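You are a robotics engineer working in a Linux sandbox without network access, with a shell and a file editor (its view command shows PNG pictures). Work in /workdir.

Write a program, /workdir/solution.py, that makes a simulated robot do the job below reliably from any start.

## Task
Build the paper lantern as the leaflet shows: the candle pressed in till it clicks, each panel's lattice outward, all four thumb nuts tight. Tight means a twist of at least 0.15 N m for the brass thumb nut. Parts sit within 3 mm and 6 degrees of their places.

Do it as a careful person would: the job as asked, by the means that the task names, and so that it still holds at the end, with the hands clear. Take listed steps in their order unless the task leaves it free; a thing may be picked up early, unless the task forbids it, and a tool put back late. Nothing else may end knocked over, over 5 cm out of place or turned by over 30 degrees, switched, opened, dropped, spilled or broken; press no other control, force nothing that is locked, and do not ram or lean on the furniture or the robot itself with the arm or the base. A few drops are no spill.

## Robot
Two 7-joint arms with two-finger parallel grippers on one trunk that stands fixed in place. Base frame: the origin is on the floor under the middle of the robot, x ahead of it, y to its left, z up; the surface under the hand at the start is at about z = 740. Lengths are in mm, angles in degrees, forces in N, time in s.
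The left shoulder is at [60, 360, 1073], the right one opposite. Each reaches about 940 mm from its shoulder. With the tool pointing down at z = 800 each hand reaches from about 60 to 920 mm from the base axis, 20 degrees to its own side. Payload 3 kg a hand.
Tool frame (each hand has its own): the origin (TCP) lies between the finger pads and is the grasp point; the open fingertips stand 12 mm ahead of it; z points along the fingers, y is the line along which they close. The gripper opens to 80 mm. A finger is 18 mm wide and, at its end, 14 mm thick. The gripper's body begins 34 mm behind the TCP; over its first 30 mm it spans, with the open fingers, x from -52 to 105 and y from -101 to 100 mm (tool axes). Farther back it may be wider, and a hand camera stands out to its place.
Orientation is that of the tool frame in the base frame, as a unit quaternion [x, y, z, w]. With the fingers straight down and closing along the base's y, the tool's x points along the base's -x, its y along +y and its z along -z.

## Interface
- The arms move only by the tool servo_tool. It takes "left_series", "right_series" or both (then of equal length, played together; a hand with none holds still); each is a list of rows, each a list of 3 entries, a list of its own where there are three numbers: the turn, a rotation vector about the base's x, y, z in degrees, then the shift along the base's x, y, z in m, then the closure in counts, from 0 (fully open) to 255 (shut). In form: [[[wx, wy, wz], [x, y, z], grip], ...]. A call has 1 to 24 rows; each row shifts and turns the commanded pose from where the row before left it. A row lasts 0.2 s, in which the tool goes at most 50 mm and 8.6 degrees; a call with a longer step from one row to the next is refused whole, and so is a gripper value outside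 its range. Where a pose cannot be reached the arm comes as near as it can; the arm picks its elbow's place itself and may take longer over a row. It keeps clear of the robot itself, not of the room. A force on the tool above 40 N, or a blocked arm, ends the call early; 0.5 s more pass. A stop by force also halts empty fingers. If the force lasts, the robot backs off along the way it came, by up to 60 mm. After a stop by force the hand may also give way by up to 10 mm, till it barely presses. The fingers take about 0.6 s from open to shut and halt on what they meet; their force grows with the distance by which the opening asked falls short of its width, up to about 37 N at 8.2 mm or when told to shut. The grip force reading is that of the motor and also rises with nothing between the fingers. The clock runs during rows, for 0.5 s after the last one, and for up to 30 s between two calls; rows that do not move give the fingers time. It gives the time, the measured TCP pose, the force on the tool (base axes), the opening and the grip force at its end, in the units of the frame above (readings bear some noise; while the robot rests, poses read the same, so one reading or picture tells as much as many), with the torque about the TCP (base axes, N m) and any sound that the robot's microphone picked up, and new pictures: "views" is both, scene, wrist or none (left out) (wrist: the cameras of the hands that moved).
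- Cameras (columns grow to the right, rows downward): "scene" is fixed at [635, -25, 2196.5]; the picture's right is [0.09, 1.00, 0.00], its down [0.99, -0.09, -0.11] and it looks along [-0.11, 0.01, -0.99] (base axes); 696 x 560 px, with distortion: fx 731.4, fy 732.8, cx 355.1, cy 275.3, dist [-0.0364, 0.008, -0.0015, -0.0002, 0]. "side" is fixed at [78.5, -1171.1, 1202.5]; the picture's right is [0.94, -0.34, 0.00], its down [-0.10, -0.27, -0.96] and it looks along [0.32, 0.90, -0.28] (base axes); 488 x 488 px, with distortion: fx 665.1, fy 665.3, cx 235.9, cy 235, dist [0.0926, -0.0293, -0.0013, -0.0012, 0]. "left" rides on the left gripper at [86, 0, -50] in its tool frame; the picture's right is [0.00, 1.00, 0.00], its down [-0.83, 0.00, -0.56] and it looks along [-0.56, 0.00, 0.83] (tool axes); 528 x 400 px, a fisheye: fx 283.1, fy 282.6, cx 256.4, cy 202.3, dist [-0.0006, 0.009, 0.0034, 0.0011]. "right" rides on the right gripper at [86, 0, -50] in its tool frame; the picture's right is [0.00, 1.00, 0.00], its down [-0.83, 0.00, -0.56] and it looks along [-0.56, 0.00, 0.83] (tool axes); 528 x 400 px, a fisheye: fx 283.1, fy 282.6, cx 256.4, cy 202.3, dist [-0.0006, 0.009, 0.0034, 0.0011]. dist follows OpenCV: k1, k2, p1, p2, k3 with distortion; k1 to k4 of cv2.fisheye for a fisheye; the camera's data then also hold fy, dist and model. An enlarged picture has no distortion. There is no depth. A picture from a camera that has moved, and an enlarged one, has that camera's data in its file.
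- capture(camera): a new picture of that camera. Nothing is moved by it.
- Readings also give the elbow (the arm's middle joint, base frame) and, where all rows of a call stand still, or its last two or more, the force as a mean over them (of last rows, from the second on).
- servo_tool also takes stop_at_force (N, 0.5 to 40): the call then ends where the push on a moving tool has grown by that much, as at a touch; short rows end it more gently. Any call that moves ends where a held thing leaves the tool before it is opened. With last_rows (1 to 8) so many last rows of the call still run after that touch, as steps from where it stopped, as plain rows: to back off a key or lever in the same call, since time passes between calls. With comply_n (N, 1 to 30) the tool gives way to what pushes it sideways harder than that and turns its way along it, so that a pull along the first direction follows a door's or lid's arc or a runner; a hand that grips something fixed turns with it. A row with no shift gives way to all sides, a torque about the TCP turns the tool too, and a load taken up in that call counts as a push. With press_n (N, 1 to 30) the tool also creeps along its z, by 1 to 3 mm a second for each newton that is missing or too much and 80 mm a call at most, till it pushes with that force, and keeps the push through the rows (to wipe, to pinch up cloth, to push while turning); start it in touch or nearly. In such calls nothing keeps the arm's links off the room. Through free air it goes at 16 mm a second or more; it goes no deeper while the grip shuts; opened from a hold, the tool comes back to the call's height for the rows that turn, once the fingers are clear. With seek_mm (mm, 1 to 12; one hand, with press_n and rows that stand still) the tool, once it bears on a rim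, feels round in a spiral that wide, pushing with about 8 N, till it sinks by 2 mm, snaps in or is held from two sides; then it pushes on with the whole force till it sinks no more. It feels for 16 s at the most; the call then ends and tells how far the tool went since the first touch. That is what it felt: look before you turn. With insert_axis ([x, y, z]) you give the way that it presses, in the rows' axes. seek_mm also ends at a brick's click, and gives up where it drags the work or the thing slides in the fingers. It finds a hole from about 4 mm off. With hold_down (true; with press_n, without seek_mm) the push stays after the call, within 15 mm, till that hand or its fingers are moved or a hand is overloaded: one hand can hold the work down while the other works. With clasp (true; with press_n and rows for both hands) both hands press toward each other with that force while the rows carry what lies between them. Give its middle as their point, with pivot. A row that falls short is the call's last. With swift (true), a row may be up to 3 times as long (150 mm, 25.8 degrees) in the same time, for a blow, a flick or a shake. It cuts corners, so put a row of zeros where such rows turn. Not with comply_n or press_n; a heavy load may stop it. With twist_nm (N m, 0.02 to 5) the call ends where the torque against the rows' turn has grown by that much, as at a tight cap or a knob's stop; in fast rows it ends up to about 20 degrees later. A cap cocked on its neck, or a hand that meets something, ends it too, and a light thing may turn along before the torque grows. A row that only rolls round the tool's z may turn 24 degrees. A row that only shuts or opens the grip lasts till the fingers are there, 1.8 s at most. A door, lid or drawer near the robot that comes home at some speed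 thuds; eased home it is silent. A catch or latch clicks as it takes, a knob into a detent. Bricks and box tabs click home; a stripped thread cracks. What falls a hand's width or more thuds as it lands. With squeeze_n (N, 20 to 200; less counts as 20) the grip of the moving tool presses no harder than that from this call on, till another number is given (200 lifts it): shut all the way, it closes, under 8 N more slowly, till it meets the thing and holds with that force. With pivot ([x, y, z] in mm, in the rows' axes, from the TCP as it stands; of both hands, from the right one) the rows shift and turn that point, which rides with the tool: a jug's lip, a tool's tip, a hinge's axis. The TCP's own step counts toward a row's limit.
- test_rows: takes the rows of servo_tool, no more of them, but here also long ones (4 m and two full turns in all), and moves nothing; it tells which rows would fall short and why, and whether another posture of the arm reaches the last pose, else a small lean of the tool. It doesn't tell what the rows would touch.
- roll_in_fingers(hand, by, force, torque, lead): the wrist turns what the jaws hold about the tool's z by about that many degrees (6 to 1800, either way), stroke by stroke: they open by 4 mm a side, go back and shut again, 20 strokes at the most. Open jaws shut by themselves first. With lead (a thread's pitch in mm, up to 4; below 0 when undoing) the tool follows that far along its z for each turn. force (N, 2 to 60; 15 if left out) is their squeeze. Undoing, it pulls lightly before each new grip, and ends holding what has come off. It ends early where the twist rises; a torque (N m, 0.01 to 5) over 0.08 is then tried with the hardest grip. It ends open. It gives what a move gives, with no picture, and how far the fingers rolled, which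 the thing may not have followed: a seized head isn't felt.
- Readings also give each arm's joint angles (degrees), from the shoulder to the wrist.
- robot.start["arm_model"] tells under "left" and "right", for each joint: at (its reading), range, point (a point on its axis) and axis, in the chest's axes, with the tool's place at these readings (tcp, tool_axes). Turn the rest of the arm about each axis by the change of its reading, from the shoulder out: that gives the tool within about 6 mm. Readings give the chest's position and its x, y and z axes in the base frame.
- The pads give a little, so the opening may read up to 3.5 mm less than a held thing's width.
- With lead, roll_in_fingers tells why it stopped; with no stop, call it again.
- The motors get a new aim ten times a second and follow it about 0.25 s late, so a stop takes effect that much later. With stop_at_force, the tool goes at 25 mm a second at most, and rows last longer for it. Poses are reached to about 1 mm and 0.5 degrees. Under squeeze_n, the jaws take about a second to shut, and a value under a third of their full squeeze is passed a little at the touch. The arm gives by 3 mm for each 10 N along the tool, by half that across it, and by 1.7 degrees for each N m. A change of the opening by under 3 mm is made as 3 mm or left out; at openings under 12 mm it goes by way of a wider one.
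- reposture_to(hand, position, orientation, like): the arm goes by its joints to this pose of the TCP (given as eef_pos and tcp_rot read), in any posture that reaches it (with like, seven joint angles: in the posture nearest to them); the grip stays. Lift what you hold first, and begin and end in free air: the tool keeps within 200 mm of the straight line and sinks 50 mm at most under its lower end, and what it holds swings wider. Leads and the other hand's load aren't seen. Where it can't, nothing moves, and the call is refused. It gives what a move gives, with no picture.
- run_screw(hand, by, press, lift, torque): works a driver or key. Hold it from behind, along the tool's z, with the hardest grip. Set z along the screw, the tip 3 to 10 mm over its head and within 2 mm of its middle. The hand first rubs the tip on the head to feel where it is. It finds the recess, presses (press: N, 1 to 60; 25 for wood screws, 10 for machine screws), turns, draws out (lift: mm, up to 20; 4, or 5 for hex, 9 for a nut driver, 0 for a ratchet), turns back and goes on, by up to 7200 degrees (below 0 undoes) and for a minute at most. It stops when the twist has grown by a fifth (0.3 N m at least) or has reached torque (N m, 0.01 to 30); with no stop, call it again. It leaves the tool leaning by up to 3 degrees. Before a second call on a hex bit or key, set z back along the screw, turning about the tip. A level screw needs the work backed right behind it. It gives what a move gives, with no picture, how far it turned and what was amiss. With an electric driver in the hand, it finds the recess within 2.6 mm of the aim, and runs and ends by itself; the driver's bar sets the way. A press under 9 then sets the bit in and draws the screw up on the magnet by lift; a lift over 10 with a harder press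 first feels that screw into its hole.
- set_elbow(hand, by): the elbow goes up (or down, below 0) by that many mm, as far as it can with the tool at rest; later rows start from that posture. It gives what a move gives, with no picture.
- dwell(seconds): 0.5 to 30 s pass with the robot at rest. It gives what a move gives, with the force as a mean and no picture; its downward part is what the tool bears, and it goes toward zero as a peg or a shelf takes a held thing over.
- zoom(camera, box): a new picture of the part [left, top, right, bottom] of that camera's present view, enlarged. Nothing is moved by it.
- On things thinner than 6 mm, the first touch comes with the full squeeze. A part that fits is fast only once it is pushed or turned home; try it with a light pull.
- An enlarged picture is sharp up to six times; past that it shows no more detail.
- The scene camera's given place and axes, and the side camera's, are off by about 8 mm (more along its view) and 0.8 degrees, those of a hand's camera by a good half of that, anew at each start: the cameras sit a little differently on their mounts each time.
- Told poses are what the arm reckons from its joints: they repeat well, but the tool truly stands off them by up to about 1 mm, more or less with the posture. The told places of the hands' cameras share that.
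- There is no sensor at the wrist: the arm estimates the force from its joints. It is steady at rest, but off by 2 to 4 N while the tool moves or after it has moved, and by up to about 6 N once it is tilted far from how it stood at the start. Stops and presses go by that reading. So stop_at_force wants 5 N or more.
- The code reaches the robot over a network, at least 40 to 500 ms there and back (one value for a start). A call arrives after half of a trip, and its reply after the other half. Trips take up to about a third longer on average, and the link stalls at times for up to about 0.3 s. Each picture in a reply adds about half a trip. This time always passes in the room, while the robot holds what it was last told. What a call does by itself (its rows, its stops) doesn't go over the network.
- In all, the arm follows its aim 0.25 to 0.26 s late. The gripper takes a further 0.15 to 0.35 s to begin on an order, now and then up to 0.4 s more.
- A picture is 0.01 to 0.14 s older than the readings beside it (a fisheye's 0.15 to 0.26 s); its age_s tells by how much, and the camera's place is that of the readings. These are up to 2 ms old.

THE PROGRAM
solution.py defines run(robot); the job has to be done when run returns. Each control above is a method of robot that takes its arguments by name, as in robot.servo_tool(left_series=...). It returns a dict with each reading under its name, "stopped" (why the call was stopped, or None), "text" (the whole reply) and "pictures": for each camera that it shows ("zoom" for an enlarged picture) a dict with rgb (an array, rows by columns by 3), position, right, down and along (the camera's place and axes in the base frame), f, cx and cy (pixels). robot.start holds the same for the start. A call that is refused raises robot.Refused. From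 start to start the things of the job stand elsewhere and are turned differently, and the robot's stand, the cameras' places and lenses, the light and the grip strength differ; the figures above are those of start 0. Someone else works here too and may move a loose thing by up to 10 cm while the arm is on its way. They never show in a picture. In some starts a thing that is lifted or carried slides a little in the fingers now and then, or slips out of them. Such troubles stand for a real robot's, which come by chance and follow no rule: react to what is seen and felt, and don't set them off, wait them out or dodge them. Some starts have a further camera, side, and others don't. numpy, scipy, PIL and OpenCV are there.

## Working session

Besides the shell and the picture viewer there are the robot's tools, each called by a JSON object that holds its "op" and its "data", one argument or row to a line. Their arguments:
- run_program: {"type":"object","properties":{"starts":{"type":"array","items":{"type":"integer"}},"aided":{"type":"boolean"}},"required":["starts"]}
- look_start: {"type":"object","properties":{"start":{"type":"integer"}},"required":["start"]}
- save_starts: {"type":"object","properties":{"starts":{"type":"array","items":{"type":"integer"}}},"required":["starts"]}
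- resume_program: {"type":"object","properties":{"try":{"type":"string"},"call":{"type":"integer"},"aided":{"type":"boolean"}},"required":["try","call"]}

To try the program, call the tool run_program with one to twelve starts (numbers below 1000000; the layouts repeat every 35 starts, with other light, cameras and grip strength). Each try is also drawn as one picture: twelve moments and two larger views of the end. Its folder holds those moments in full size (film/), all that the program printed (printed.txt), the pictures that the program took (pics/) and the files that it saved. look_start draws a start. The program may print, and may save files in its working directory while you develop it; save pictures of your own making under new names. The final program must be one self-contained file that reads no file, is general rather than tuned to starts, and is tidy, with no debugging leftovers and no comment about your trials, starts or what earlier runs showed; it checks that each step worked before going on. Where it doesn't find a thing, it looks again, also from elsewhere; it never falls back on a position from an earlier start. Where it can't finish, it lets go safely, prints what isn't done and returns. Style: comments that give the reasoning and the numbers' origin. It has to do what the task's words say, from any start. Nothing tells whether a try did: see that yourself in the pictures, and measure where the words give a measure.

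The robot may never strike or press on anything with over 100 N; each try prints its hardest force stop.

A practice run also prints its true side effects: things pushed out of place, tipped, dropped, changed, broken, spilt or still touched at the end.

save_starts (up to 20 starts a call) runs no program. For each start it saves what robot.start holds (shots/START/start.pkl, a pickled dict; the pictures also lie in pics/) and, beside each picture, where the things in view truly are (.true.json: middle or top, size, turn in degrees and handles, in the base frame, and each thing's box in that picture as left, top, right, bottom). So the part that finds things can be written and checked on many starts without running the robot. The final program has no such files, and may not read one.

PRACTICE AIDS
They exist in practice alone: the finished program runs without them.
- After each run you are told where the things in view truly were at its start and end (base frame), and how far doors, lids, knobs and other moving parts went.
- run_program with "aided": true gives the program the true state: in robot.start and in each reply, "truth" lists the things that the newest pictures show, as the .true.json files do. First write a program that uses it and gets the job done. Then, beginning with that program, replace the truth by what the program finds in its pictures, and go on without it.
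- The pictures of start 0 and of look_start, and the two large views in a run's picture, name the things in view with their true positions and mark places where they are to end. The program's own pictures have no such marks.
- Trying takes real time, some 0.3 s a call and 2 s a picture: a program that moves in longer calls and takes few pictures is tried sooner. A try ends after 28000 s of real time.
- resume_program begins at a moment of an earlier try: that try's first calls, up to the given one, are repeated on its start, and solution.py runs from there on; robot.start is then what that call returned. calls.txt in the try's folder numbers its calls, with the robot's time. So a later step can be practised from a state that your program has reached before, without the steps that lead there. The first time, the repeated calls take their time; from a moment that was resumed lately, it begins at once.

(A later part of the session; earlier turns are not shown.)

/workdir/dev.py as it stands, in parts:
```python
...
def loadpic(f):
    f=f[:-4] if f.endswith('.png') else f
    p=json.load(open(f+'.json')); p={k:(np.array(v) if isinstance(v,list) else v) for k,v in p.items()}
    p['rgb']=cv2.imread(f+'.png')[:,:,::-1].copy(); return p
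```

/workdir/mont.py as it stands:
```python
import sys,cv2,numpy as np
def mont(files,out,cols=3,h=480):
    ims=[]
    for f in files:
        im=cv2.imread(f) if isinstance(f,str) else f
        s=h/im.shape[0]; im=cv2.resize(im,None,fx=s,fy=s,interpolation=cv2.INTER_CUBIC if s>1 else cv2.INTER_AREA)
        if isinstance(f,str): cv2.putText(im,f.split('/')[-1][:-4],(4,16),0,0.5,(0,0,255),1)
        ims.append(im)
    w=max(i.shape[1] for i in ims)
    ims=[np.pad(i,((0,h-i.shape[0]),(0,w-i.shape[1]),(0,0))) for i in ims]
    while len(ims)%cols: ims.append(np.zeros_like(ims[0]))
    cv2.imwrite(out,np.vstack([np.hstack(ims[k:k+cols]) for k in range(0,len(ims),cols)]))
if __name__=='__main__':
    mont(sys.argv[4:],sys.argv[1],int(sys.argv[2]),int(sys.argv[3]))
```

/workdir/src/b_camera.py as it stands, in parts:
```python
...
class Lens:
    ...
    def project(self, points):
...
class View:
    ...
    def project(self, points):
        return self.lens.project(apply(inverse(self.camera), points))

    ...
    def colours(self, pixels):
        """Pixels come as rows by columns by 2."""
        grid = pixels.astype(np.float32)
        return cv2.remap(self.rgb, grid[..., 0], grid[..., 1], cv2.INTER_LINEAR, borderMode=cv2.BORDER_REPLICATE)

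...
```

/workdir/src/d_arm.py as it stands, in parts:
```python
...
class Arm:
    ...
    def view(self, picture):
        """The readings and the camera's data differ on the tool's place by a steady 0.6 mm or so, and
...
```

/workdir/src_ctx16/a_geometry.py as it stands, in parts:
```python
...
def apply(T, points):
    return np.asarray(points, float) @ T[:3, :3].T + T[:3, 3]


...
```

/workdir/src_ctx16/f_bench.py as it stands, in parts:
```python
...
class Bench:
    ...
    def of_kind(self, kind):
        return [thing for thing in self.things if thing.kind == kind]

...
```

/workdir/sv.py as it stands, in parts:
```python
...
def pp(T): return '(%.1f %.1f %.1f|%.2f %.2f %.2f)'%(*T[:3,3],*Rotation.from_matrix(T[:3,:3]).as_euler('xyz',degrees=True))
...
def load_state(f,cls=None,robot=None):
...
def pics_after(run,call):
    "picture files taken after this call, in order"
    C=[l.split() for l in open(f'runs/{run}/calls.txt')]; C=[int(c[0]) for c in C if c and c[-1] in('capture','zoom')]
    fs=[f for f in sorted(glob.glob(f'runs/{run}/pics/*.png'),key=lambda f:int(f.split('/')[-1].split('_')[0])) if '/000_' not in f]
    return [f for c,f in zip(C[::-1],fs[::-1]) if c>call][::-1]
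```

```bash
cd /workdir && cat src/h_flat.py && ls runs/072_start161 | head -100 | tr '\n' ' '
```

```text
# ---------------------------------------------------------------------------------------------
# Picking up a panel that lies flat
# ---------------------------------------------------------------------------------------------
# It is wider than the fingers open. So it is shoved over the table till a short edge lies at
# something that can back it. One fingertip then pushes the opposite edge, swings it up by friction,
# and lets it tip back onto the other finger.
# A patch is the level pose under a panel's middle, with its x along the panel's length.

HALF_PANEL = np.array([PANEL_HEIGHT / 2, 54.5])
SHOVE_OPENING = 40.0
SHOVE_RADIUS = 90.0   # before fingers that far apart, a panel follows curves of 60 mm and more
SCOOP_GRIPS = grips(4.5, [(x, 0, PANEL_HEIGHT - 15) for x in both_ways(15)], (0, 180), [0])


def swing(angle, slack=0.0):
    """The pushing fingertip's outer edge, as seen from the backing, with the panel at this angle.
    To keep the edge under load, the backing is driven off by 10 mm while the panel is still low;
    later its foot sticks, and the arm's give provides the push. Rolled early, the tip mostly gets
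    under the edge, which is safer still; the other finger just clears the table for that."""
    foot, length = np.interp(angle, (0, 30), (-4, -10)), np.interp(angle, (0, 45), (PANEL_HEIGHT, PANEL_HEIGHT - 2.5))
    edge = apply(pose(foot, pitch=-angle), (length + slack, 0, 1.1))
    return pose(*edge, pitch=np.interp(angle, (0, 20, 50, 68), (0, 30, 32, 45)))


# The swing; the fingertip, 14 mm thick, draws back and off the edge; the fingers go to where they grip.
SCOOP = [swing(angle) for angle in range(0, 77, 4)] + [
    swing(76, 8), swing(76, 8) @ pose(-15), pose(-10, pitch=38) @ pose(-14 - SHOVE_OPENING / 2, 0, PANEL_HEIGHT - 29)]


def patch_of(panel):
    across, along = panel.pose[:3, 0], panel.pose[:3, 2]
    yaw = np.degrees(np.arctan2(along[1], along[0]) if abs(along[2]) < abs(across[2]) else np.arctan2(across[0], -across[1]))
    return pose(*panel.middle()[:2], TABLE, yaw)


def shoves(patch, edge, points):
    """The ways (lists of patches) in which a panel can be shoved past these points by this edge:
    round a curve and then straight on. One that lies on something must not get farther onto it."""
    start, half = patch @ pose(yaw=edge), (HALF_PANEL if edge % 180 == 0 else HALF_PANEL[::-1]) - 1.5

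    def overlaps(T, runs):
        x, y, _ = apply(inverse(T), points).T
        return (np.abs(x[np.abs(y) < half[1], None] - runs) < half[0]).sum(0)

    most, runs, back = 1.2 * overlaps(start, [0])[0], np.arange(0, 250, 8), pose(yaw=-edge)
    for side in (-1, 1):
        centre, curve = pose(y=side * SHOVE_RADIUS), []
        for turn in range(0, 61, 5):
            curve.append(start @ centre @ pose(yaw=side * turn) @ inverse(centre))
            counts = overlaps(curve[-1], runs)
            free = np.cumprod(counts <= most).sum()
            if not free:
                break
            way = [T @ back for T in curve + [curve[-1] @ pose(run) for run in runs[1:free]]]
            for k in {0, 5, 11, 18, free - 1} if turn or side > 0 else []:
                if k < free and counts[k] == 0 and k + turn > 0:
                    yield way[:len(curve) + k]


def scoop_ways(patch, backing):
    """The tool's way for each grip whose pad is opposite to where the panel meets the backing."""
    for end in (0, 180):
        x, y, _ = apply(inverse(patch @ pose(yaw=end)), backing).T
        ahead = (np.abs(y) < HALF_PANEL[1]) & (x > 0)
        nearest = x[ahead].min(initial=1e3)
        if nearest < HALF_PANEL[0] + 12:
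            met, foot = -y[ahead & (x < nearest + 2)], patch @ pose(yaw=end) @ pose(nearest, yaw=180)
            for grip in SCOOP_GRIPS:
                if met.min() - 6 < grip.place[0, 3] < met.max() + 6:
                    hold = pose(14 + SHOVE_OPENING / 2, 0, 12 - grip.place[2, 3], 90) @ grip.place
                    yield grip, [foot @ T @ hold for T in (pose(nearest + HALF_PANEL[0] + 6, 0, 1.1), *SCOOP)]


class Scooper(Fitter):
    def __init__(self, robot):
        super().__init__(robot)
        self.panels_sorted = False   # whether it is known which face of each bears the lattice

    def has_room(self, arm, way, obstacles):
        """For a hand that goes this way and then rises."""
        return (column_room(arm, way[-1], SHOVE_OPENING, obstacles) > 1
                and all(arm.reaches(T) and room(arm, T, SHOVE_OPENING, obstacles) > 1 for T in way[::max(1, len(way) // 6)]))

    def backings(self):
        """What may be driven off a little. The stands must end within 50 mm of where they were."""
        return [thing for thing in self.things if thing.kind in ("base", "frame")
                or (thing.kind.endswith("stand") and distance(thing.pose, thing.home) < 25)]

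    def scoop_for(self, panel, patch, backing, holds, obstacles):
        """The arm, grip and way that scoop a panel up from this patch, or None. holds: the arms and
        grips with which it can be set down again."""
        options = [(self.tried.count((arm, panel, grip)) + grip.cost + abs(arm.wrist_turn(way[0]) + 45) / 200, arm, grip, way)
                   for grip, way in scoop_ways(patch, backing) for arm in self.arms if (arm, grip) in holds]
        return next(((arm, grip, way) for _, arm, grip, way in sorted(options, key=lambda option: option[0])
                     if self.has_room(arm, way[:1], obstacles) and self.has_room(arm, way, obstacles)), None)

    def pushers(self, patch, surface, edge, obstacles):
        """With which arm, from where, and at which place over the patch the tool can shove by this
        edge. The hand may lean over the panel; leaning back, the fingertips would climb onto it."""
        x, _, z = apply(pose(yaw=-edge), surface).T
        height = max(z[x < x.mean()].min() - 1.5, 2.6)
        arms = self.arms[::-self.nearest_arm(patch).side]
        for lean, offset, yaw, arm in product((0, 15, 30), (0, -18, 18), (180, 0), arms):
            place = pose(x.min(), offset, height, pitch=lean) @ tool(-9.5, 0, 10.5, yaw)
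            start = patch @ pose(yaw=edge) @ pose(-5) @ place
            if self.has_room(arm, [start], obstacles) and room(arm, start, SHOVE_OPENING, apply(patch, surface)) > 0:
                yield arm, start, pose(yaw=edge) @ place

    def first_shove(self, panel, can_scoop, obstacles):
        """Of up to three shoves after which the panel can be scooped up: the arm, its way, and the
        patch where the first ends. The search goes on from the patches that lie most freely."""
        start = patch_of(panel)
        points = np.r_[obstacles, grid_at(TABLE)[ndimage.binary_dilation(self.table) & ~self.table]]
        points = points[np.linalg.norm(points[:, :2] - start[:2, 3], axis=1) < 550]
        flat = np.array([(*HALF_PANEL * corner, 0) for corner in CORNERS])

        def shove_for(patches, pushers):
            ways = ((arm, [first] + [patch @ place for patch in patches]) for arm, first, place in pushers)
            return next(((arm, way, patches[-1]) for arm, way in ways if self.has_room(arm, way, obstacles)), None)

        states, seen = [(start, apply(inverse(start) @ panel.pose, panel.edge_points), None)], set()
        for left in (2, 1, 0):
            moves = []
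            for (patch, surface, first), edge in product(states, (0, 90, 180, 270)):
                pushers = list(self.pushers(patch, surface, edge, obstacles))
                moves += [(patches, pushers, first) for patches in (shoves(patch, edge, points) if pushers else [])]
            for patches, pushers, first in sorted(moves, key=lambda move: len(move[0])):
                shove = can_scoop(patches[-1]) and shove_for(patches, pushers)
                if shove:
                    return first or shove
            states = []
            for patches, pushers, first in sorted(moves, key=lambda move: -cdist([move[0][-1][:3, 3]], points).min()):
                key = (*np.round(patches[-1][:2, 3] / 35), round(yaw_of(patches[-1]) / 25))
                shove = len(states) < 15 * left and key not in seen and shove_for(patches, pushers)
                if shove:
                    seen.add(key)
                    states.append((patches[-1], flat, first or shove))
        raise NoWay("the fallen panel can't be got at")

    def skim(self, arm, way, gap):
        """Feels for the table, then goes the way with the fingertips that far over it; tells whether
        it came to its end."""
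        self.use(arm).open_to(SHOVE_OPENING)
        self.go(arm, arm.pulled_in(raised(way[0], 45)))
        arm.steer_to(raised(way[0], 14), tolerance=0.7)
        rise = max(arm.sink_to(raised(way[0], -4), 6) - 4 + gap, -2.5)
        if rise > 3:
            return False
        way = [arm.aim] + [raised(T, rise) for T in way]
        return not arm.follow([T for a, b in zip(way, way[1:]) for T in line(a, b, 5)], stop_at_force=25)

    def stand_panel_up(self, panel):
        """Into a slot of its stand, or one shove nearer to that."""
        self.panels_sorted = False
        if tilt_of(panel.pose) > 90:   # it is the same either end up
            panel.place = panel.place @ pose(z=PANEL_HEIGHT, pitch=180)
        if tilt_of(panel.pose) < 55:
            with suppress(NoWay):
                self.carry([panel], GRIPS["panel"], self.spare_seats)
                return
        obstacles = self.obstacles(panel)
        holds = {(arm, grip): seat for arm in self.arms for grip in SCOOP_GRIPS for seat in self.spare_seats(arm, panel)
                 if column_room(arm, seat.pose @ grip.place, grip.opening, obstacles) > 0}
        backing = self.surfaces(self.backings())
        can_scoop = partial(self.scoop_for, panel, backing=backing[backing[:, 2] < TABLE + 4], holds=holds, obstacles=obstacles)
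        scoop = None if panel.aloft or tilt_of(panel.pose) < 55 else can_scoop(patch_of(panel))
        if scoop:
            self.scoop_up(panel, *scoop, holds[scoop[:2]])
            return
        arm, way, end = self.first_shove(panel, can_scoop, obstacles)
        self.miss(panel)
        panel.place = pose(*end[:2, 3])
        self.skim(arm, way, 1.2)
        arm.travel(line(arm.aim, pose(*-4 * unit(way[-1][:3, 3] - way[-2][:3, 3])) @ arm.aim))

    def scoop_up(self, panel, arm, grip, way, seat):
        self.tried.append((arm, panel, grip))
        self.miss(panel)
        if self.skim(arm, way, -0.6):
            arm.open_to(0, squeeze_n=200)
        if not 2.5 < arm.opening < grip.width + 3.5:
            arm.open_to(SHOVE_OPENING)
            raise Setback("the fallen panel did not come up")
        panel.holder, panel.place, panel.aloft = arm.hand, inverse(grip.place), False
        self.grip, self.origin, panel.seats = grip, seat, [seat]
        backing = min(self.backings(), key=lambda thing: cdist([panel.pose[:3, 3]], apply(thing.pose, thing.edge_points)).min())
        arm.travel(line(arm.aim, arm.aim @ pose(z=-25), 8))
        self.find_again(arm, backing)
        self.put(arm, panel, seat)
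        self.release(arm, panel, seat)
calls.txt f130_13.jpg f17_0.jpg f17_1.jpg f213_14.jpg f32_2.jpg f32_3.jpg f32_4.jpg f343_15.jpg f343_16.jpg f343_17.jpg f343_18.jpg f349_19.jpg f349_20.jpg f349_21.jpg f349_22.jpg f367_23.jpg f367_24.jpg f367_25.jpg f367_26.jpg f373_27.jpg f373_28.jpg f373_29.jpg f373_30.jpg f394_31.jpg f394_32.jpg f394_33.jpg f394_34.jpg f411_35.jpg f411_36.jpg f411_37.jpg f411_38.jpg f417_39.jpg f417_40.jpg f417_41.jpg f417_42.jpg f417_43.jpg f429_44.jpg f429_45.jpg f42_10.jpg f42_11.jpg f42_12.jpg f42_5.jpg f42_6.jpg f42_7.jpg f42_8.jpg f42_9.jpg f432_46.jpg f432_47.jpg f432_48.jpg f445_49.jpg f453_50.jpg f461_51.jpg f472_52.jpg f485_53.jpg f567_54.jpg f573_55.jpg f573_56.jpg f588_57.jpg f588_58.jpg f656_59.jpg f656_60.jpg f656_61.jpg f712_62.jpg f769_63.jpg f785_64.jpg f785_65.jpg film film.png log.txt pics printed.txt solution.py state337.pkl state361.pkl state381.pkl state404.pkl state561.pkl step109.pkl step146.pkl step169.pkl step196.pkl step226.pkl step247.pkl step273.pkl step303.pkl step327.pkl step349.pkl step373.pkl step396.pkl step417.pkl step42.pkl step495.pkl step523.pkl step544.pkl step573.pkl step633.pkl step696.pkl step753.pkl step765.pkl 
```

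```bash
cd /workdir && sed -n '554,682p' runs/072_start161/log.txt | grep -v "fit 2 panel" | cut -c1-230; cat > t_p161.py <<'EOF'
from sv import *
from mont import mont
run='072_start161'
fs=pics_after(run,489)[:9]
print(fs)
ims=[]
for f in fs:
    im=cv2.imread(f); cv2.putText(im,f.split('/')[-1],(5,20),0,.6,(0,0,255),2); ims.append(im)
mont(ims,'m.png',3,450)
EOF
python3 t_p161.py; sed -n 488,524p runs/072_start161/calls.txt | tr '\n' ';'
```

```text
 429   1035       > put  left panel(399.1 132.8 1005.7|145.6 0.0 -0.2) seat(780.5 184.1 748.0|82.6 0.0 0.0)
 429   1035         > lower  left panel(399.1 132.8 1005.7|145.6 0.0 -0.2) seat(780.5 184.1 748.0|82.6 0.0 0.0) 0 0 False
 432   1042           gauge_load  left panel(600.5 126.4 939.7|82.8 -1.4 0.1) => 0.93
 434   1048           fit 1 panel:0.69 panel stand:0.90 | panel stand(-1.8 0.0 0.4|-0.2 0.0 0.0) 
 434   1048           line_up  left panel(781.2 185.8 772.6|82.7 -0.1 -0.1) seat(780.7 185.7 748.0|82.4 0.0 0.0) => True True
 440   1057           steer 6 miss [ 0.99 -0.41 -0.86] lag [ 0.17 -1.41  0.47] q7 -75.7 -84 stretch 653
 441   1060           sink_to left (781.7 188.1 854.7|82.4 1.3 179.9) 6 => 1.76
 442   1062         lower => False
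 442   1062         > lower  left panel(780.1 185.6 770.7|82.3 -0.1 -0.1) seat(780.7 185.7 748.0|82.4 0.0 0.0) 0 0 True
 445   1065           gauge_load  left panel(781.4 307.3 937.2|82.3 -0.1 -0.1) => 0.93
 447   1070           fit 1 panel:0.73 panel stand:0.89 | panel stand(0.1 0.0 0.4|-0.0 0.0 0.0) 
 447   1070           line_up  left panel(781.7 187.2 772.5|82.3 -0.0 -0.1) seat(780.7 185.6 748.0|82.4 0.0 0.0) => True True
 448   1072           steer 1 miss [-0.24  0.06  0.12] lag [-0.77 -1.26  0.63] q7 -76.0 -84 stretch 653
 449   1074           touch stopped in row 5 (  F [0.7, 0.4, -0.1] T [0.02, 0.13, 0.38] o 4.3
 449   1074           sink_to left (781.7 187.9 854.7|82.4 1.3 179.9) 6 => 19.18
 450   1075         lower => False
 450   1075         > lower  left panel(781.2 185.4 773.0|82.3 -0.1 -0.1) seat(780.7 185.6 748.0|82.4 0.0 0.0) 1 0 True
 453   1078           gauge_load  left panel(781.3 306.0 938.7|82.3 -0.2 -0.1) => 0.90
 455   1083           fit 1 panel:0.78 panel stand:0.89 | panel stand(-0.0 0.2 0.5|-0.0 0.0 0.0) 
 455   1083           line_up  left panel(781.3 186.5 773.4|82.3 -0.2 -0.1) seat(780.9 185.6 748.0|82.4 0.0 0.0) => True True
 456   1084           steer 1 miss [-0.04  0.22  0.29] lag [-0.14 -0.03 -0.11] q7 -76.3 -84 stretch 653
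 457   1086           touch stopped in row 5 (  F [-0.1, 1.4, 0.3] T [0.01, -0.23, 0.1] o 4.3
 457   1086           sink_to left (781.9 188.9 854.7|82.3 1.4 179.9) 6 => 19.62
 458   1088         lower => False
 458   1088         > lower  left panel(781.0 186.7 772.8|82.4 -0.2 -0.1) seat(780.9 185.6 748.0|82.4 0.0 0.0) -1 0 True
 461   1090           gauge_load  left panel(780.6 305.6 938.4|82.7 -0.0 0.1) => 0.90
 461   1090           > square_up  left panel(780.6 305.6 938.4|82.7 -0.0 0.1)
 463   1099             touch stopped in row 11   F [0.1, -0.4, -1.2] T [-0.01, 0.11, 0.38] o 4.3
 463   1099             sink_to left (639.7 622.4 839.6|111.1 1.5 179.9) 5 => 9.06
 466   1104             shut 4.3 37.7
 472   1110           gauge_load  left panel(780.6 305.1 937.9|82.9 0.2 0.1) => 0.91
 474   1115           fit 1 panel:0.78 panel stand:0.95 | panel stand(0.2 -0.0 0.3|0.0 0.0 0.0) 
 474   1115           line_up  left panel(781.1 185.5 773.3|82.4 0.4 -0.0) seat(780.8 185.5 748.0|82.5 0.0 0.0) => True True
 480   1124           steer 6 miss [-0.27 -0.38 -0.49] lag [ 0.02 -0.92  0.14] q7 -76.4 -84 stretch 654
 481   1126           touch stopped in row 4 (  F [0.0, -1.0, -1.1] T [0.13, -0.08, 0.24] o 4.3
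 481   1126           sink_to left (781.0 183.8 856.6|82.2 0.4 179.9) 6 => 22.89
 482   1127         lower => False
 482   1127         > lower  left panel(781.3 184.2 772.8|82.5 0.4 0.0) seat(780.8 185.5 748.0|82.5 0.0 0.0) 0 1 True
 485   1130           gauge_load  left panel(780.4 306.0 938.3|82.6 -0.2 0.1) => 0.89
 487   1134           fit 1 panel:0.75 panel stand:0.94 | panel stand(-0.0 0.1 0.4|-0.0 0.0 0.0) 
 487   1134           line_up  left panel(780.5 186.6 773.5|82.6 -0.2 0.1) seat(781.0 185.5 748.0|82.4 0.0 0.0) => True True
 491   1140           steer 4 miss [-0.01 -0.19 -0.09] lag [ 0.64 -0.69  0.28] q7 -76.4 -84 stretch 654
 492   1144           touch stopped in row 12   F [0.3, 0.3, 0.4] T [-0.07, 0.01, 0.24] o 4.3
 492   1144           sink_to left (780.3 185.3 856.6|82.0 0.6 180.0) 6 => 5.19
 492   1144         lower => True
 492   1144       > release  left panel(780.4 185.8 748.2|82.7 -0.2 0.1) seat(781.0 185.5 748.0|82.4 0.0 0.0)
 495   1150 joints [ -2 -32 -24 140 -14  70 -18] [  0  42  20  72 -14  68 -78]
 495   1150 > fit_panel 
 497   1153   fit 1 panel stand:1.00 panel:0.94 | panel stand(0.8 0.3 0.2|0.1 0.0 0.0) panel(-0.4 -1.1 0.2|0.7 0.0 0.1) 
 497   1153   lattice_turn  panel(782.0 184.9 748.0|83.1 0.0 0.1)  => None
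 497   1153   > look_over  left panel(782.0 184.9 748.0|83.1 0.0 0.1)  
 499   1156     fit 1 panel:0.66 panel stand:1.00 | panel stand(-0.0 -0.1 0.1|0.1 0.0 0.0) panel(1.7 0.1 0.1|-0.0 0.0 0.4) 
 499   1156     fit 1 panel:0.32 panel stand:0.97 | panel stand(-0.1 -0.2 0.2|0.0 0.0 0.0) panel(0.7 0.2 0.2|-0.2 -0.0 0.6) 
 499   1156     fit 1 panel:0.66 panel stand:1.00 | panel stand(-0.0 -0.1 0.1|0.1 0.0 0.0) panel(1.7 0.2 0.1|-0.0 0.0 -1.6) 
 499   1156     lattice_turn  panel(781.2 186.5 748.0|82.5 0.0 0.4)  => 180
 499   1156   look_over => 180
 500   1156   plan     => left panel(781.2 186.5 748.0|-97.5 -0.0 -0.4) grip(0.0 0.0 114.0|180.0 0.0 180.0)c0.0 seat(440.9 99.9 770.0|54.0 0.0 0.0)
 503   1162   fit 1 panel:0.99 panel stand:0.71 | panel stand(-0.1 -0.0 0.0|-0.1 0.0 0.0) panel(-0.2 -0.1 0.0|-0.2 0.0 -0.8) 
 503   1162   > grasp  left panel(781.0 185.0 748.0|-97.6 0.0 -0.8) grip(0.0 0.0 114.0|180.0 0.0 180.0)c0.0
 504   1165     steer 1 miss [ 0.32 -0.5   0.79] lag [-0.1  -0.59  0.32] q7 -77.0 -84 stretch 658
 506   1169     shut 4.3 38.3
 506   1169   grasp => [ 0.01 -0.    1.  ]
 507   1170   > put  left panel(780.6 184.8 772.7|-97.7 -0.1 -0.8) seat(440.9 99.9 770.0|54.0 0.0 0.0)
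 507   1170     > lower  left panel(780.6 184.8 772.7|-97.7 -0.1 -0.8) seat(440.9 99.9 770.0|54.0 0.0 0.0) 0 0 False
 510   1176       gauge_load  left panel(560.1 159.7 959.9|53.6 0.3 0.1) => 0.98
 512   1180       fit 1 panel:1.00 base:0.76 post:0.90 post:0.96 post:0.50 panel:1.00 panel:0.72 | base(0.9 1.3 -1.1|0.2 0.0 0.0) post(0.7 -1.2 -1.1|0.0 0.1 0.2) post(-1.4 -0.8 -1.1|1.7 0.1 0.2) 
 512   1180       line_up  left panel(441.1 100.8 928.1|53.7 -0.0 -0.0) seat(442.5 100.5 770.0|54.2 0.0 0.0) => True True
 513   1182       steer 1 miss [-0.14  0.25  0.61] lag [-0.5  -0.53  0.52] q7 85.4 88 stretch 414
 514   1185       sink_to left (443.0 100.5 1018.2|-125.8 0.1 -180.0) 6 => -0.11
 515   1185       fit 1 panel:0.91 base:0.74 post:0.95 post:1.00 post:0.50 panel:1.00 panel:0.71 | base(-0.4 -0.1 -1.2|-0.0 0.0 0.0) post(-0.9 0.4 -1.2|-0.5 0.1 0.1) post(-0.5 0.7 -1.2|-0.3 0.2 0.1) 
 515   1185       line_up  left panel(443.1 99.6 904.4|54.2 0.0 -0.0) seat(442.1 100.7 770.0|54.2 0.0 0.0) => True True
 517   1188       steer 2 miss [-0.3  -0.17  0.01] lag [-0.53 -0.48  0.72] q7 85.7 88 stretch 404
 519   1196       touch stopped in row 9 (  F [0.5, 0.2, 0.1] T [-0.14, 0.05, 0.35] o 4.3
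 519   1196       sink_to left (442.5 100.7 879.2|-125.8 0.1 -180.0) 6 => 4.79
 519   1196     lower => True
 519   1196   > finish  left panel(442.5 100.2 769.8|54.2 -0.0 0.1) seat(442.1 100.7 770.0|54.2 0.0 0.0)
 519   1196     > release  left panel(442.5 100.2 769.8|54.2 -0.0 0.1) seat(442.1 100.7 770.0|54.2 0.0 0.0)
 522   1200     fit 1 panel:1.00 base:0.75 post:0.96 post:0.85 panel:1.00 panel:0.58 candle:0.77 | base(-0.4 -0.1 -0.1|0.1 0.0 0.0) panel(-0.0 0.4 -0.1|-0.0 0.0 0.1) 
 523   1203 joints [ -2 -32 -24 140 -14  70 -18] [ 19  -8  15 142   3  46  86]
 523   1203 > fit_frame 
 524   1203   plan     => left frame(667.1 399.9 740.0|-34.8 0.0 0.0) grip(0.0 62.0 15.5|180.0 0.0 180.0)c0.0 seat(393.1 135.9 900.0|-35.7 0.0 0.0)
['runs/072_start161/pics/548_zoom.png', 'runs/072_start161/pics/550_zoom.png', 'runs/072_start161/pics/554_zoom.png', 'runs/072_start161/pics/561_zoom.png', 'runs/072_start161/pics/562_zoom.png', 'runs/072_start161/pics/564_zoom.png', 'runs/072_start161/pics/567_zoom.png', 'runs/072_start161/pics/574_zoom.png', 'runs/072_start161/pics/579_zoom.png']
488 1136.4 s servo_tool;489 1137.7 s servo_tool;490 1139.0 s servo_tool;491 1140.3 s servo_tool;492 1143.7 s servo_tool;493 1145.5 s servo_tool;494 1147.6 s servo_tool;495 1149.7 s servo_tool;496 1153.0 s servo_tool;497 1153.3 s zoom;498 1156.1 s servo_tool;499 1156.5 s zoom;500 1158.2 s test_rows;501 1159.3 s servo_tool;502 1161.8 s servo_tool;503 1162.2 s zoom;504 1164.7 s servo_tool;505 1167.2 s servo_tool;506 1168.7 s servo_tool;507 1170.5 s servo_tool;508 1176.5 s servo_tool;509 1176.9 s zoom;510 1177.5 s zoom;511 1179.9 s servo_tool;512 1180.3 s zoom;513 1182.0 s servo_tool;514 1184.7 s servo_tool;515 1185.0 s zoom;516 1186.8 s servo_tool;517 1188.1 s servo_tool;518 1193.8 s servo_tool;519 1196.5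 s servo_tool;520 1198.3 s servo_tool;521 1200.4 s servo_tool;522 1200.8 s zoom;523 1203.0 s servo_tool;524 1203.8 s test_rows;
```

View /workdir/m.png

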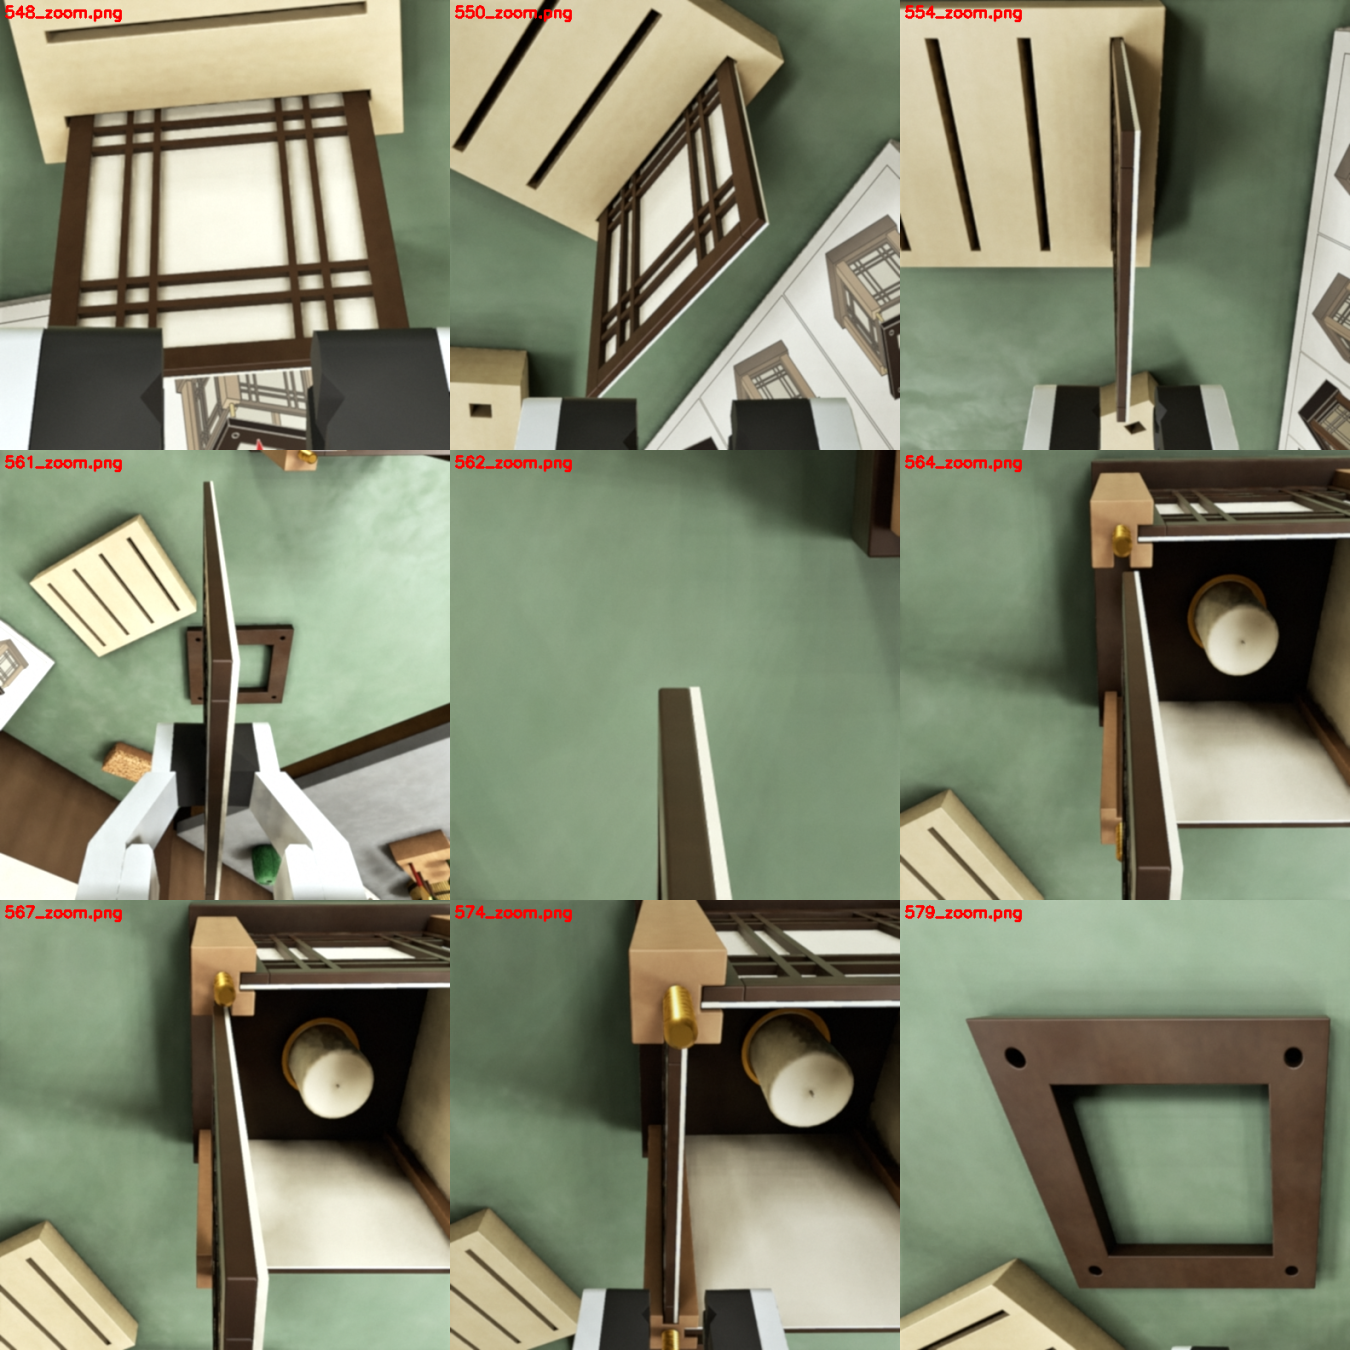

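```bash
cd /workdir && ls runs/072_start161/film; cat > t_p161.py <<'EOF'
from sv import *
from mont import mont
run='072_start161'
fs=[f for f in pics_after(run,524) if 'zoom' not in f][:4]
ims=[]
for f in fs+sorted(glob.glob(f'runs/{run}/film/*'))[-2:]:
    im=cv2.imread(f); cv2.putText(im,f.split('/')[-1],(5,20),0,.6,(0,0,255),2); ims.append(im)
mont(ims,'m.png',3,420)
EOF
python3 t_p161.py
```

```text
00_0s.png
01_59s.png
02_134s.png
03_217s.png
04_340s.png
05_473s.png
06_740s.png
07_1006s.png
08_1241s.png
09_1561s.png
10_1923s.png
11_2338s.png
```

View /workdir/m.png

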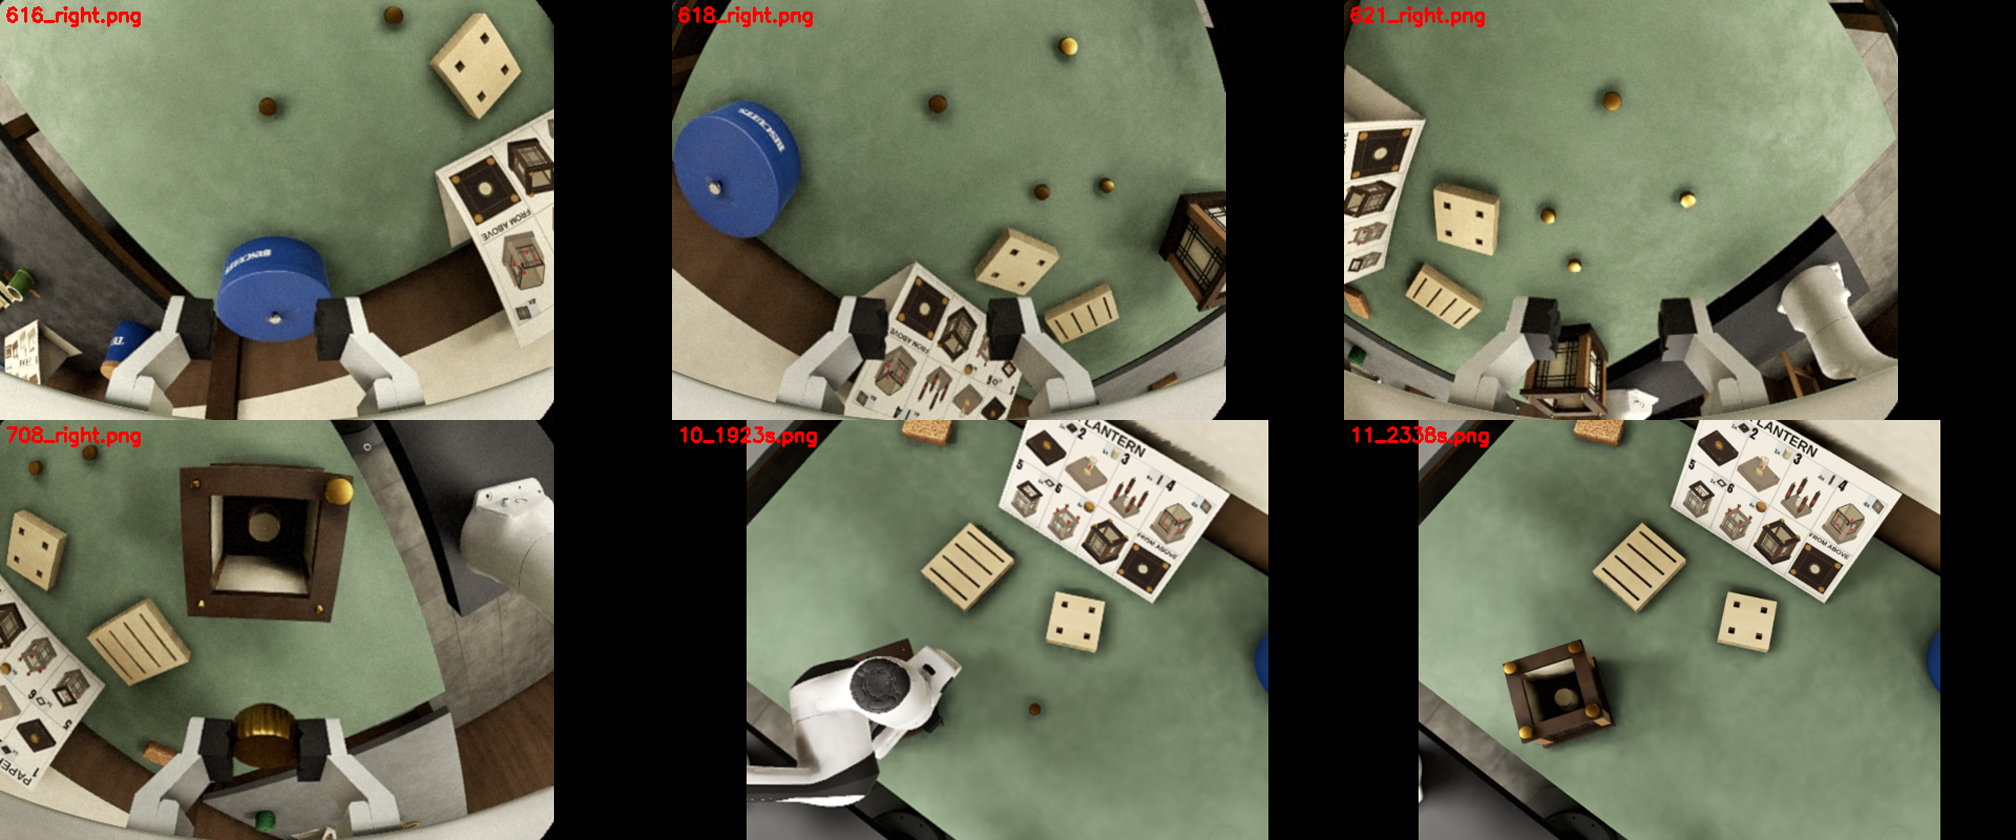

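```bash
cd /workdir; grep -n -E "identify|fit . panel" runs/072_start161/log.txt | sed -n 1,200p | awk -F: '$1>410 && $1<535' | cut -c1-150 | head -60; cat > t_p161.py <<'EOF'
from sv import *
from mont import mont
run='072_start161'
ims=[]
for c in (343,367,388,411):
  for f in [f for f in pics_after(run,c) if 'zoom' in f][:2]:
    im=cv2.imread(f); cv2.putText(im,f.split('/')[-1],(5,20),0,.6,(0,0,255),2); ims.append(im)
mont(ims,'m.png',4,400)
EOF
python3 t_p161.py; grep -n -i -B1 -A8 '"panel"' src/a_geometry.py | head -60
```

```text
414: 343    726   > identify  panel(596.1 56.0 742.4|39.4 -0.1 90.0)
416: 349    748     fit 3 panel:0.78 | panel(-2.0 -0.3 -2.2|0.0 0.2 0.0) 
417: 349    748     fit 3 panel:1.00 | panel(1.9 0.4 -2.2|0.0 -0.1 0.0) 
419: 349    748     fit 3 panel:0.11 | panel(-0.5 0.1 0.1|-0.6 0.0 0.0) f349_19
420: 349    748     fit 3 panel:0.13 | panel(-0.9 0.4 -0.0|1.1 0.0 0.0) f349_20
422: 349    748     fit 3 panel:0.14 | panel(0.1 1.6 -2.8|-0.0 0.0 0.7) f349_21
423: 349    748     fit 3 panel:0.12 | panel(0.0 0.4 -0.7|0.0 0.0 0.7) f349_22
424: 349    748   identify => True
444: 367    800   fit 3 panel stand:0.80 | panel stand(-0.6 0.0 -0.4|-0.1 0.0 0.0) 
445: 367    800   fit 3 panel:0.05 base:0.92 post:0.51 post:0.69 post:0.90 post:0.59 panel:0.59 panel:0.30 panel:0.87 candle:1.00 | base(-0.3 1.0 1.2|
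446: 367    800   fit 3 panel:0.07 panel stand:0.81 | panel stand(-0.2 0.0 -0.4|0.1 0.0 0.0) panel(-1.9 0.2 -0.4|1.1 0.0 -2.0) f367_24
447: 367    800   fit 3 panel:0.33 panel stand:0.81 | panel stand(-0.2 -0.0 -0.4|0.1 0.0 0.0) panel(-0.4 -0.2 -0.4|-0.3 -0.0 -3.8) f367_25
448: 367    800   fit 3 panel:0.07 panel stand:0.80 | panel stand(-0.2 -0.0 -0.4|0.0 0.0 0.0) panel(-1.8 -0.1 -0.4|-0.2 0.0 0.6) f367_26
452: 367    800   > identify  panel(596.4 55.2 742.3|40.2 -0.0 89.9)
454: 373    820     fit 3 panel:0.82 | panel(1.5 -0.2 2.5|0.0 0.4 0.0) 
455: 373    820     fit 3 panel:0.99 | panel(-1.5 0.3 2.4|0.0 -0.4 0.0) 
457: 373    820     fit 3 panel:0.11 | panel(0.4 -0.3 -0.1|-0.3 0.0 0.0) f373_27
458: 373    820     fit 3 panel:0.09 | panel(-1.3 0.0 -0.1|0.3 0.0 0.0) f373_28
460: 373    820     fit 3 panel:0.10 | panel(-0.2 1.3 -1.9|-0.0 0.0 0.8) f373_29
461: 373    820     fit 3 panel:0.09 | panel(-0.0 0.4 0.3|-0.0 0.0 -0.0) f373_30
462: 373    820   identify => True
477: 388    892   fit 3 panel stand:0.98 | panel stand(0.0 -0.2 -0.6|0.0 0.0 0.0) 
478: 388    892   fit 3 panel:0.13 base:0.98 post:0.75 post:0.58 post:0.80 post:0.52 panel:0.75 panel:0.71 panel:0.66 | base(0.1 -0.2 -1.5|-0.0 0.0 0.
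479: 388    892   fit 3 panel:0.18 panel stand:0.98 | panel stand(-0.1 0.0 -0.6|0.0 0.0 0.0) panel(-0.5 0.3 -0.6|0.9 0.0 1.4) 
480: 388    892   fit 3 panel:0.19 panel stand:0.98 | panel stand(-0.1 0.0 -0.6|0.0 0.0 0.0) panel(-0.4 0.3 -0.6|0.9 -0.0 3.4) 
481: 388    892   fit 3 panel:0.18 panel stand:0.98 | panel stand(-0.1 0.0 -0.6|0.0 0.0 0.0) panel(-0.5 0.2 -0.6|1.0 0.0 -0.5) 
485: 388    892   > identify  panel(606.7 -85.6 742.6|-150.5 0.0 90.1)
487: 394    913     fit 3 panel:0.91 | panel(-0.4 -0.4 1.5|0.0 0.8 0.0) 
488: 394    913     fit 3 panel:0.98 | panel(0.4 0.4 1.5|0.0 -0.8 0.0) 
490: 394    913     fit 3 panel:0.13 | panel(0.9 -0.7 0.0|-1.3 0.0 0.0) f394_31
491: 394    913     fit 3 panel:0.11 | panel(-0.7 -0.1 0.0|-0.8 0.0 0.0) f394_32
493: 394    913     fit 3 panel:0.12 | panel(0.0 1.5 -0.7|-0.0 0.0 1.0) f394_33
494: 394    913     fit 3 panel:0.12 | panel(0.1 -0.5 -0.4|-0.0 0.0 -0.2) f394_34
495: 394    913   identify => True
511: 411    974   fit 3 panel stand:0.84 | panel stand(1.3 -0.0 0.0|0.1 0.0 0.0) 
512: 411    974   fit 3 panel:0.10 base:0.61 post:0.63 post:0.57 post:0.85 post:0.75 panel:0.44 panel:0.54 panel:0.25 candle:0.92 | base(0.3 -0.4 -0.5
513: 411    974   fit 3 panel:0.13 panel stand:0.82 | panel stand(0.0 0.0 0.1|-0.0 0.0 0.0) panel(0.4 -0.0 0.1|-0.0 0.0 1.6) f411_36
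514: 411    974   fit 3 panel:0.13 panel stand:0.82 | panel stand(0.0 0.0 0.1|-0.0 0.0 0.0) panel(0.6 -0.1 0.1|-0.1 0.0 3.5) f411_37
515: 411    974   fit 3 panel:0.13 panel stand:0.82 | panel stand(0.0 0.0 0.1|-0.0 0.0 0.0) panel(0.4 0.0 0.1|0.0 -0.0 -0.4) f411_38
519: 411    974   > identify  panel(448.1 64.9 743.1|53.6 -0.0 90.3)
521: 417    995     fit 3 panel:0.62 | panel(2.4 -0.3 2.1|-0.0 -0.1 0.0) f417_39
522: 417    995     fit 3 panel:0.94 | panel(-2.4 0.4 2.2|-0.0 0.1 -0.0) 
524: 417    995     fit 3 panel:0.11 | panel(-1.0 -0.6 0.0|1.2 0.0 0.0) f417_40
525: 417    995     fit 3 panel:0.11 | panel(0.9 0.5 0.0|1.5 0.0 0.0) f417_41
527: 417    995     fit 3 panel:0.09 | panel(0.0 -1.0 -1.9|0.0 0.0 -1.0) f417_42
528: 417    995     fit 3 panel:0.12 | panel(-0.0 -0.2 -2.0|-0.0 0.0 -0.5) f417_43
529: 417    995   identify => True
152-    "stud": [drum(BRASS, 6, (POST_LENGTH, STUD_TOP - 1.5), spacing=0.7)],
153:    "panel": [box(DARK, 109, (-2.25, 1.25), (0, PANEL_HEIGHT)), box(WHITE, 109, (1.25, 2.25), (0, PANEL_HEIGHT))],
154-    "frame": [box(DARK, 150, (49 * i, 75 * i), (0, FRAME_THICKNESS)) for i in (-1, 1)]
155-    + [box(DARK, (49 * i, 75 * i), 98, (0, FRAME_THICKNESS)) for i in (-1, 1)]
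156-    + [drum(BLACK, 8, (13.9, 14.01), PITCH * i, PITCH * j) for i, j in CORNERS],
157-    "nut": [drum(BRASS, 24.2, (5, NUT_HEIGHT - 1.5)), drum(BRASS, 22, (4, NUT_HEIGHT)), drum(BRASS, 16, (0, 4)),
158-            drum(BLACK, 6.5, (-0.01, 0.1), spacing=0.7)],
159-    "post stand": [box(PALE, 110, 110, (0, 28))],
160-    "panel stand": [box(PALE, 135, 160, (0, 26))],
161-}
```

View /workdir/m.png

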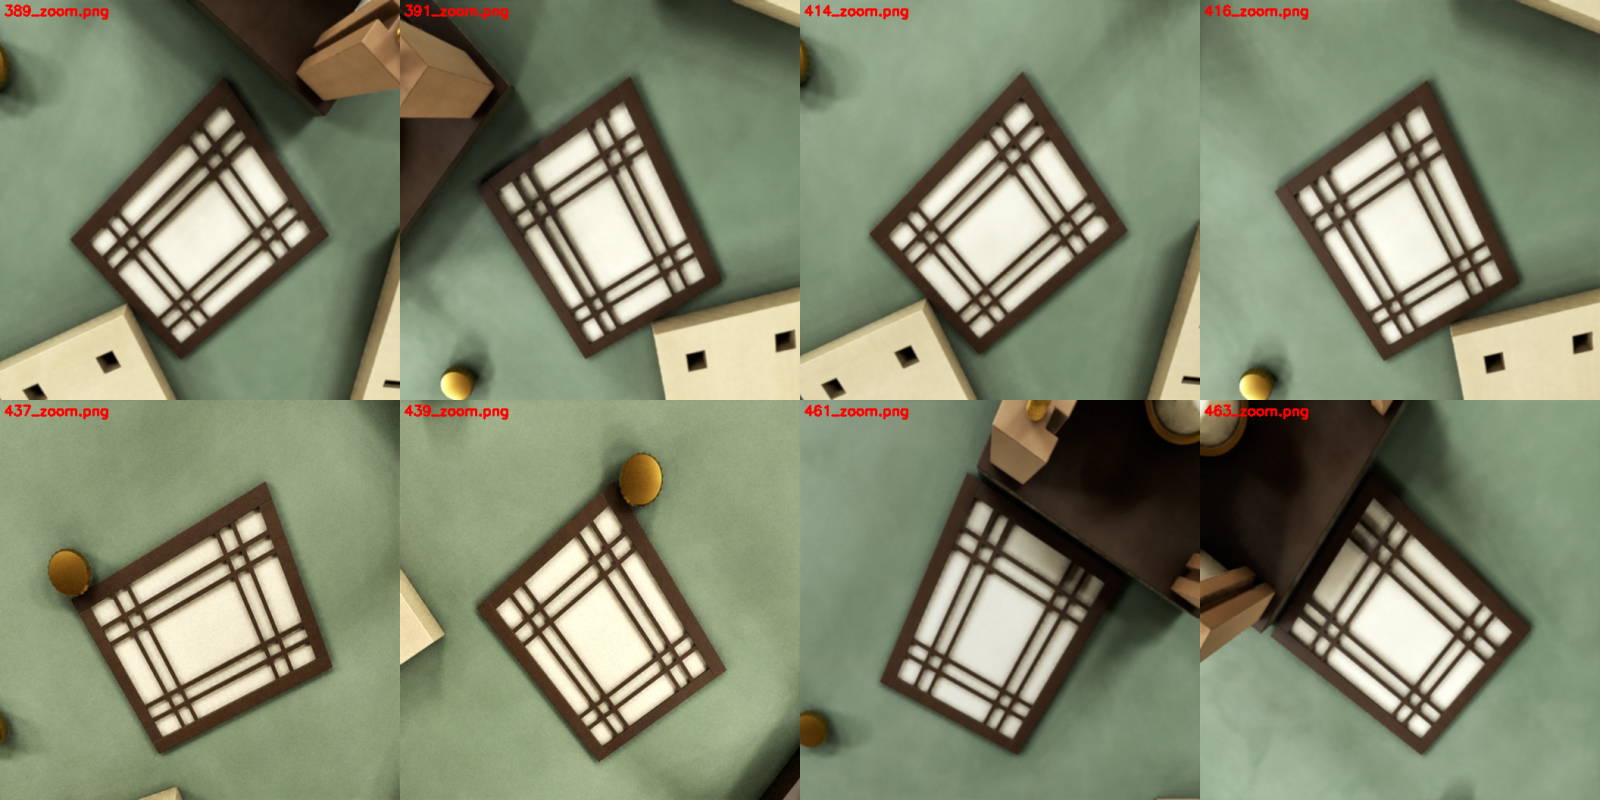

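```bash
cd /workdir && cat > t_sym.py <<'EOF'
from sv import *
run='072_start161'
b=load_state(f'runs/{run}/step349.pkl')
p=[t for t in b.of_kind('panel') if t.holder is None][0]; print(pp(p.pose))
ims=[]
for f in ('389','391'):
  for a in b.arms[::-1][:1]:
    v=a.view(loadpic(f'runs/{run}/pics/{f}_zoom.png'))
    X,Z=np.meshgrid(np.arange(-60,60,.25),np.arange(-5,135,.25))
    im=v.colours(v.project(apply(p.pose,np.stack([X,0*X-2.25,Z],-1))))
    prof=im[:,160:320].mean((1,2)); dark=prof<0.5*(prof.max()+prof.min()); e=Z[1:,0][np.diff(dark.astype(int))!=0]
    print(a.name,'edges from one end',e,'\n   from the other',(129-e)[::-1]); ims.append(np.clip(im,0,255).astype(np.uint8)[:,:,::-1])
cv2.imwrite('m.png',np.hstack(ims+[ims[0][::-1,::-1]]))
EOF
python3 t_sym.py
```

```text
(596.8 55.3 742.2|-90.00 0.00 -140.69)
left edges from one end [  8.25  23.25  26.    33.    36.    92.75  95.75 102.5  105.75 120.25] 
   from the other [  8.75  23.25  26.5   33.25  36.25  93.    96.   103.   105.75 120.75]
left edges from one end [  8.5   23.    26.    33.    36.    92.5   95.75 102.5  105.75 120.25] 
   from the other [  8.75  23.25  26.5   33.25  36.5   93.    96.   103.   106.   120.5 ]
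```

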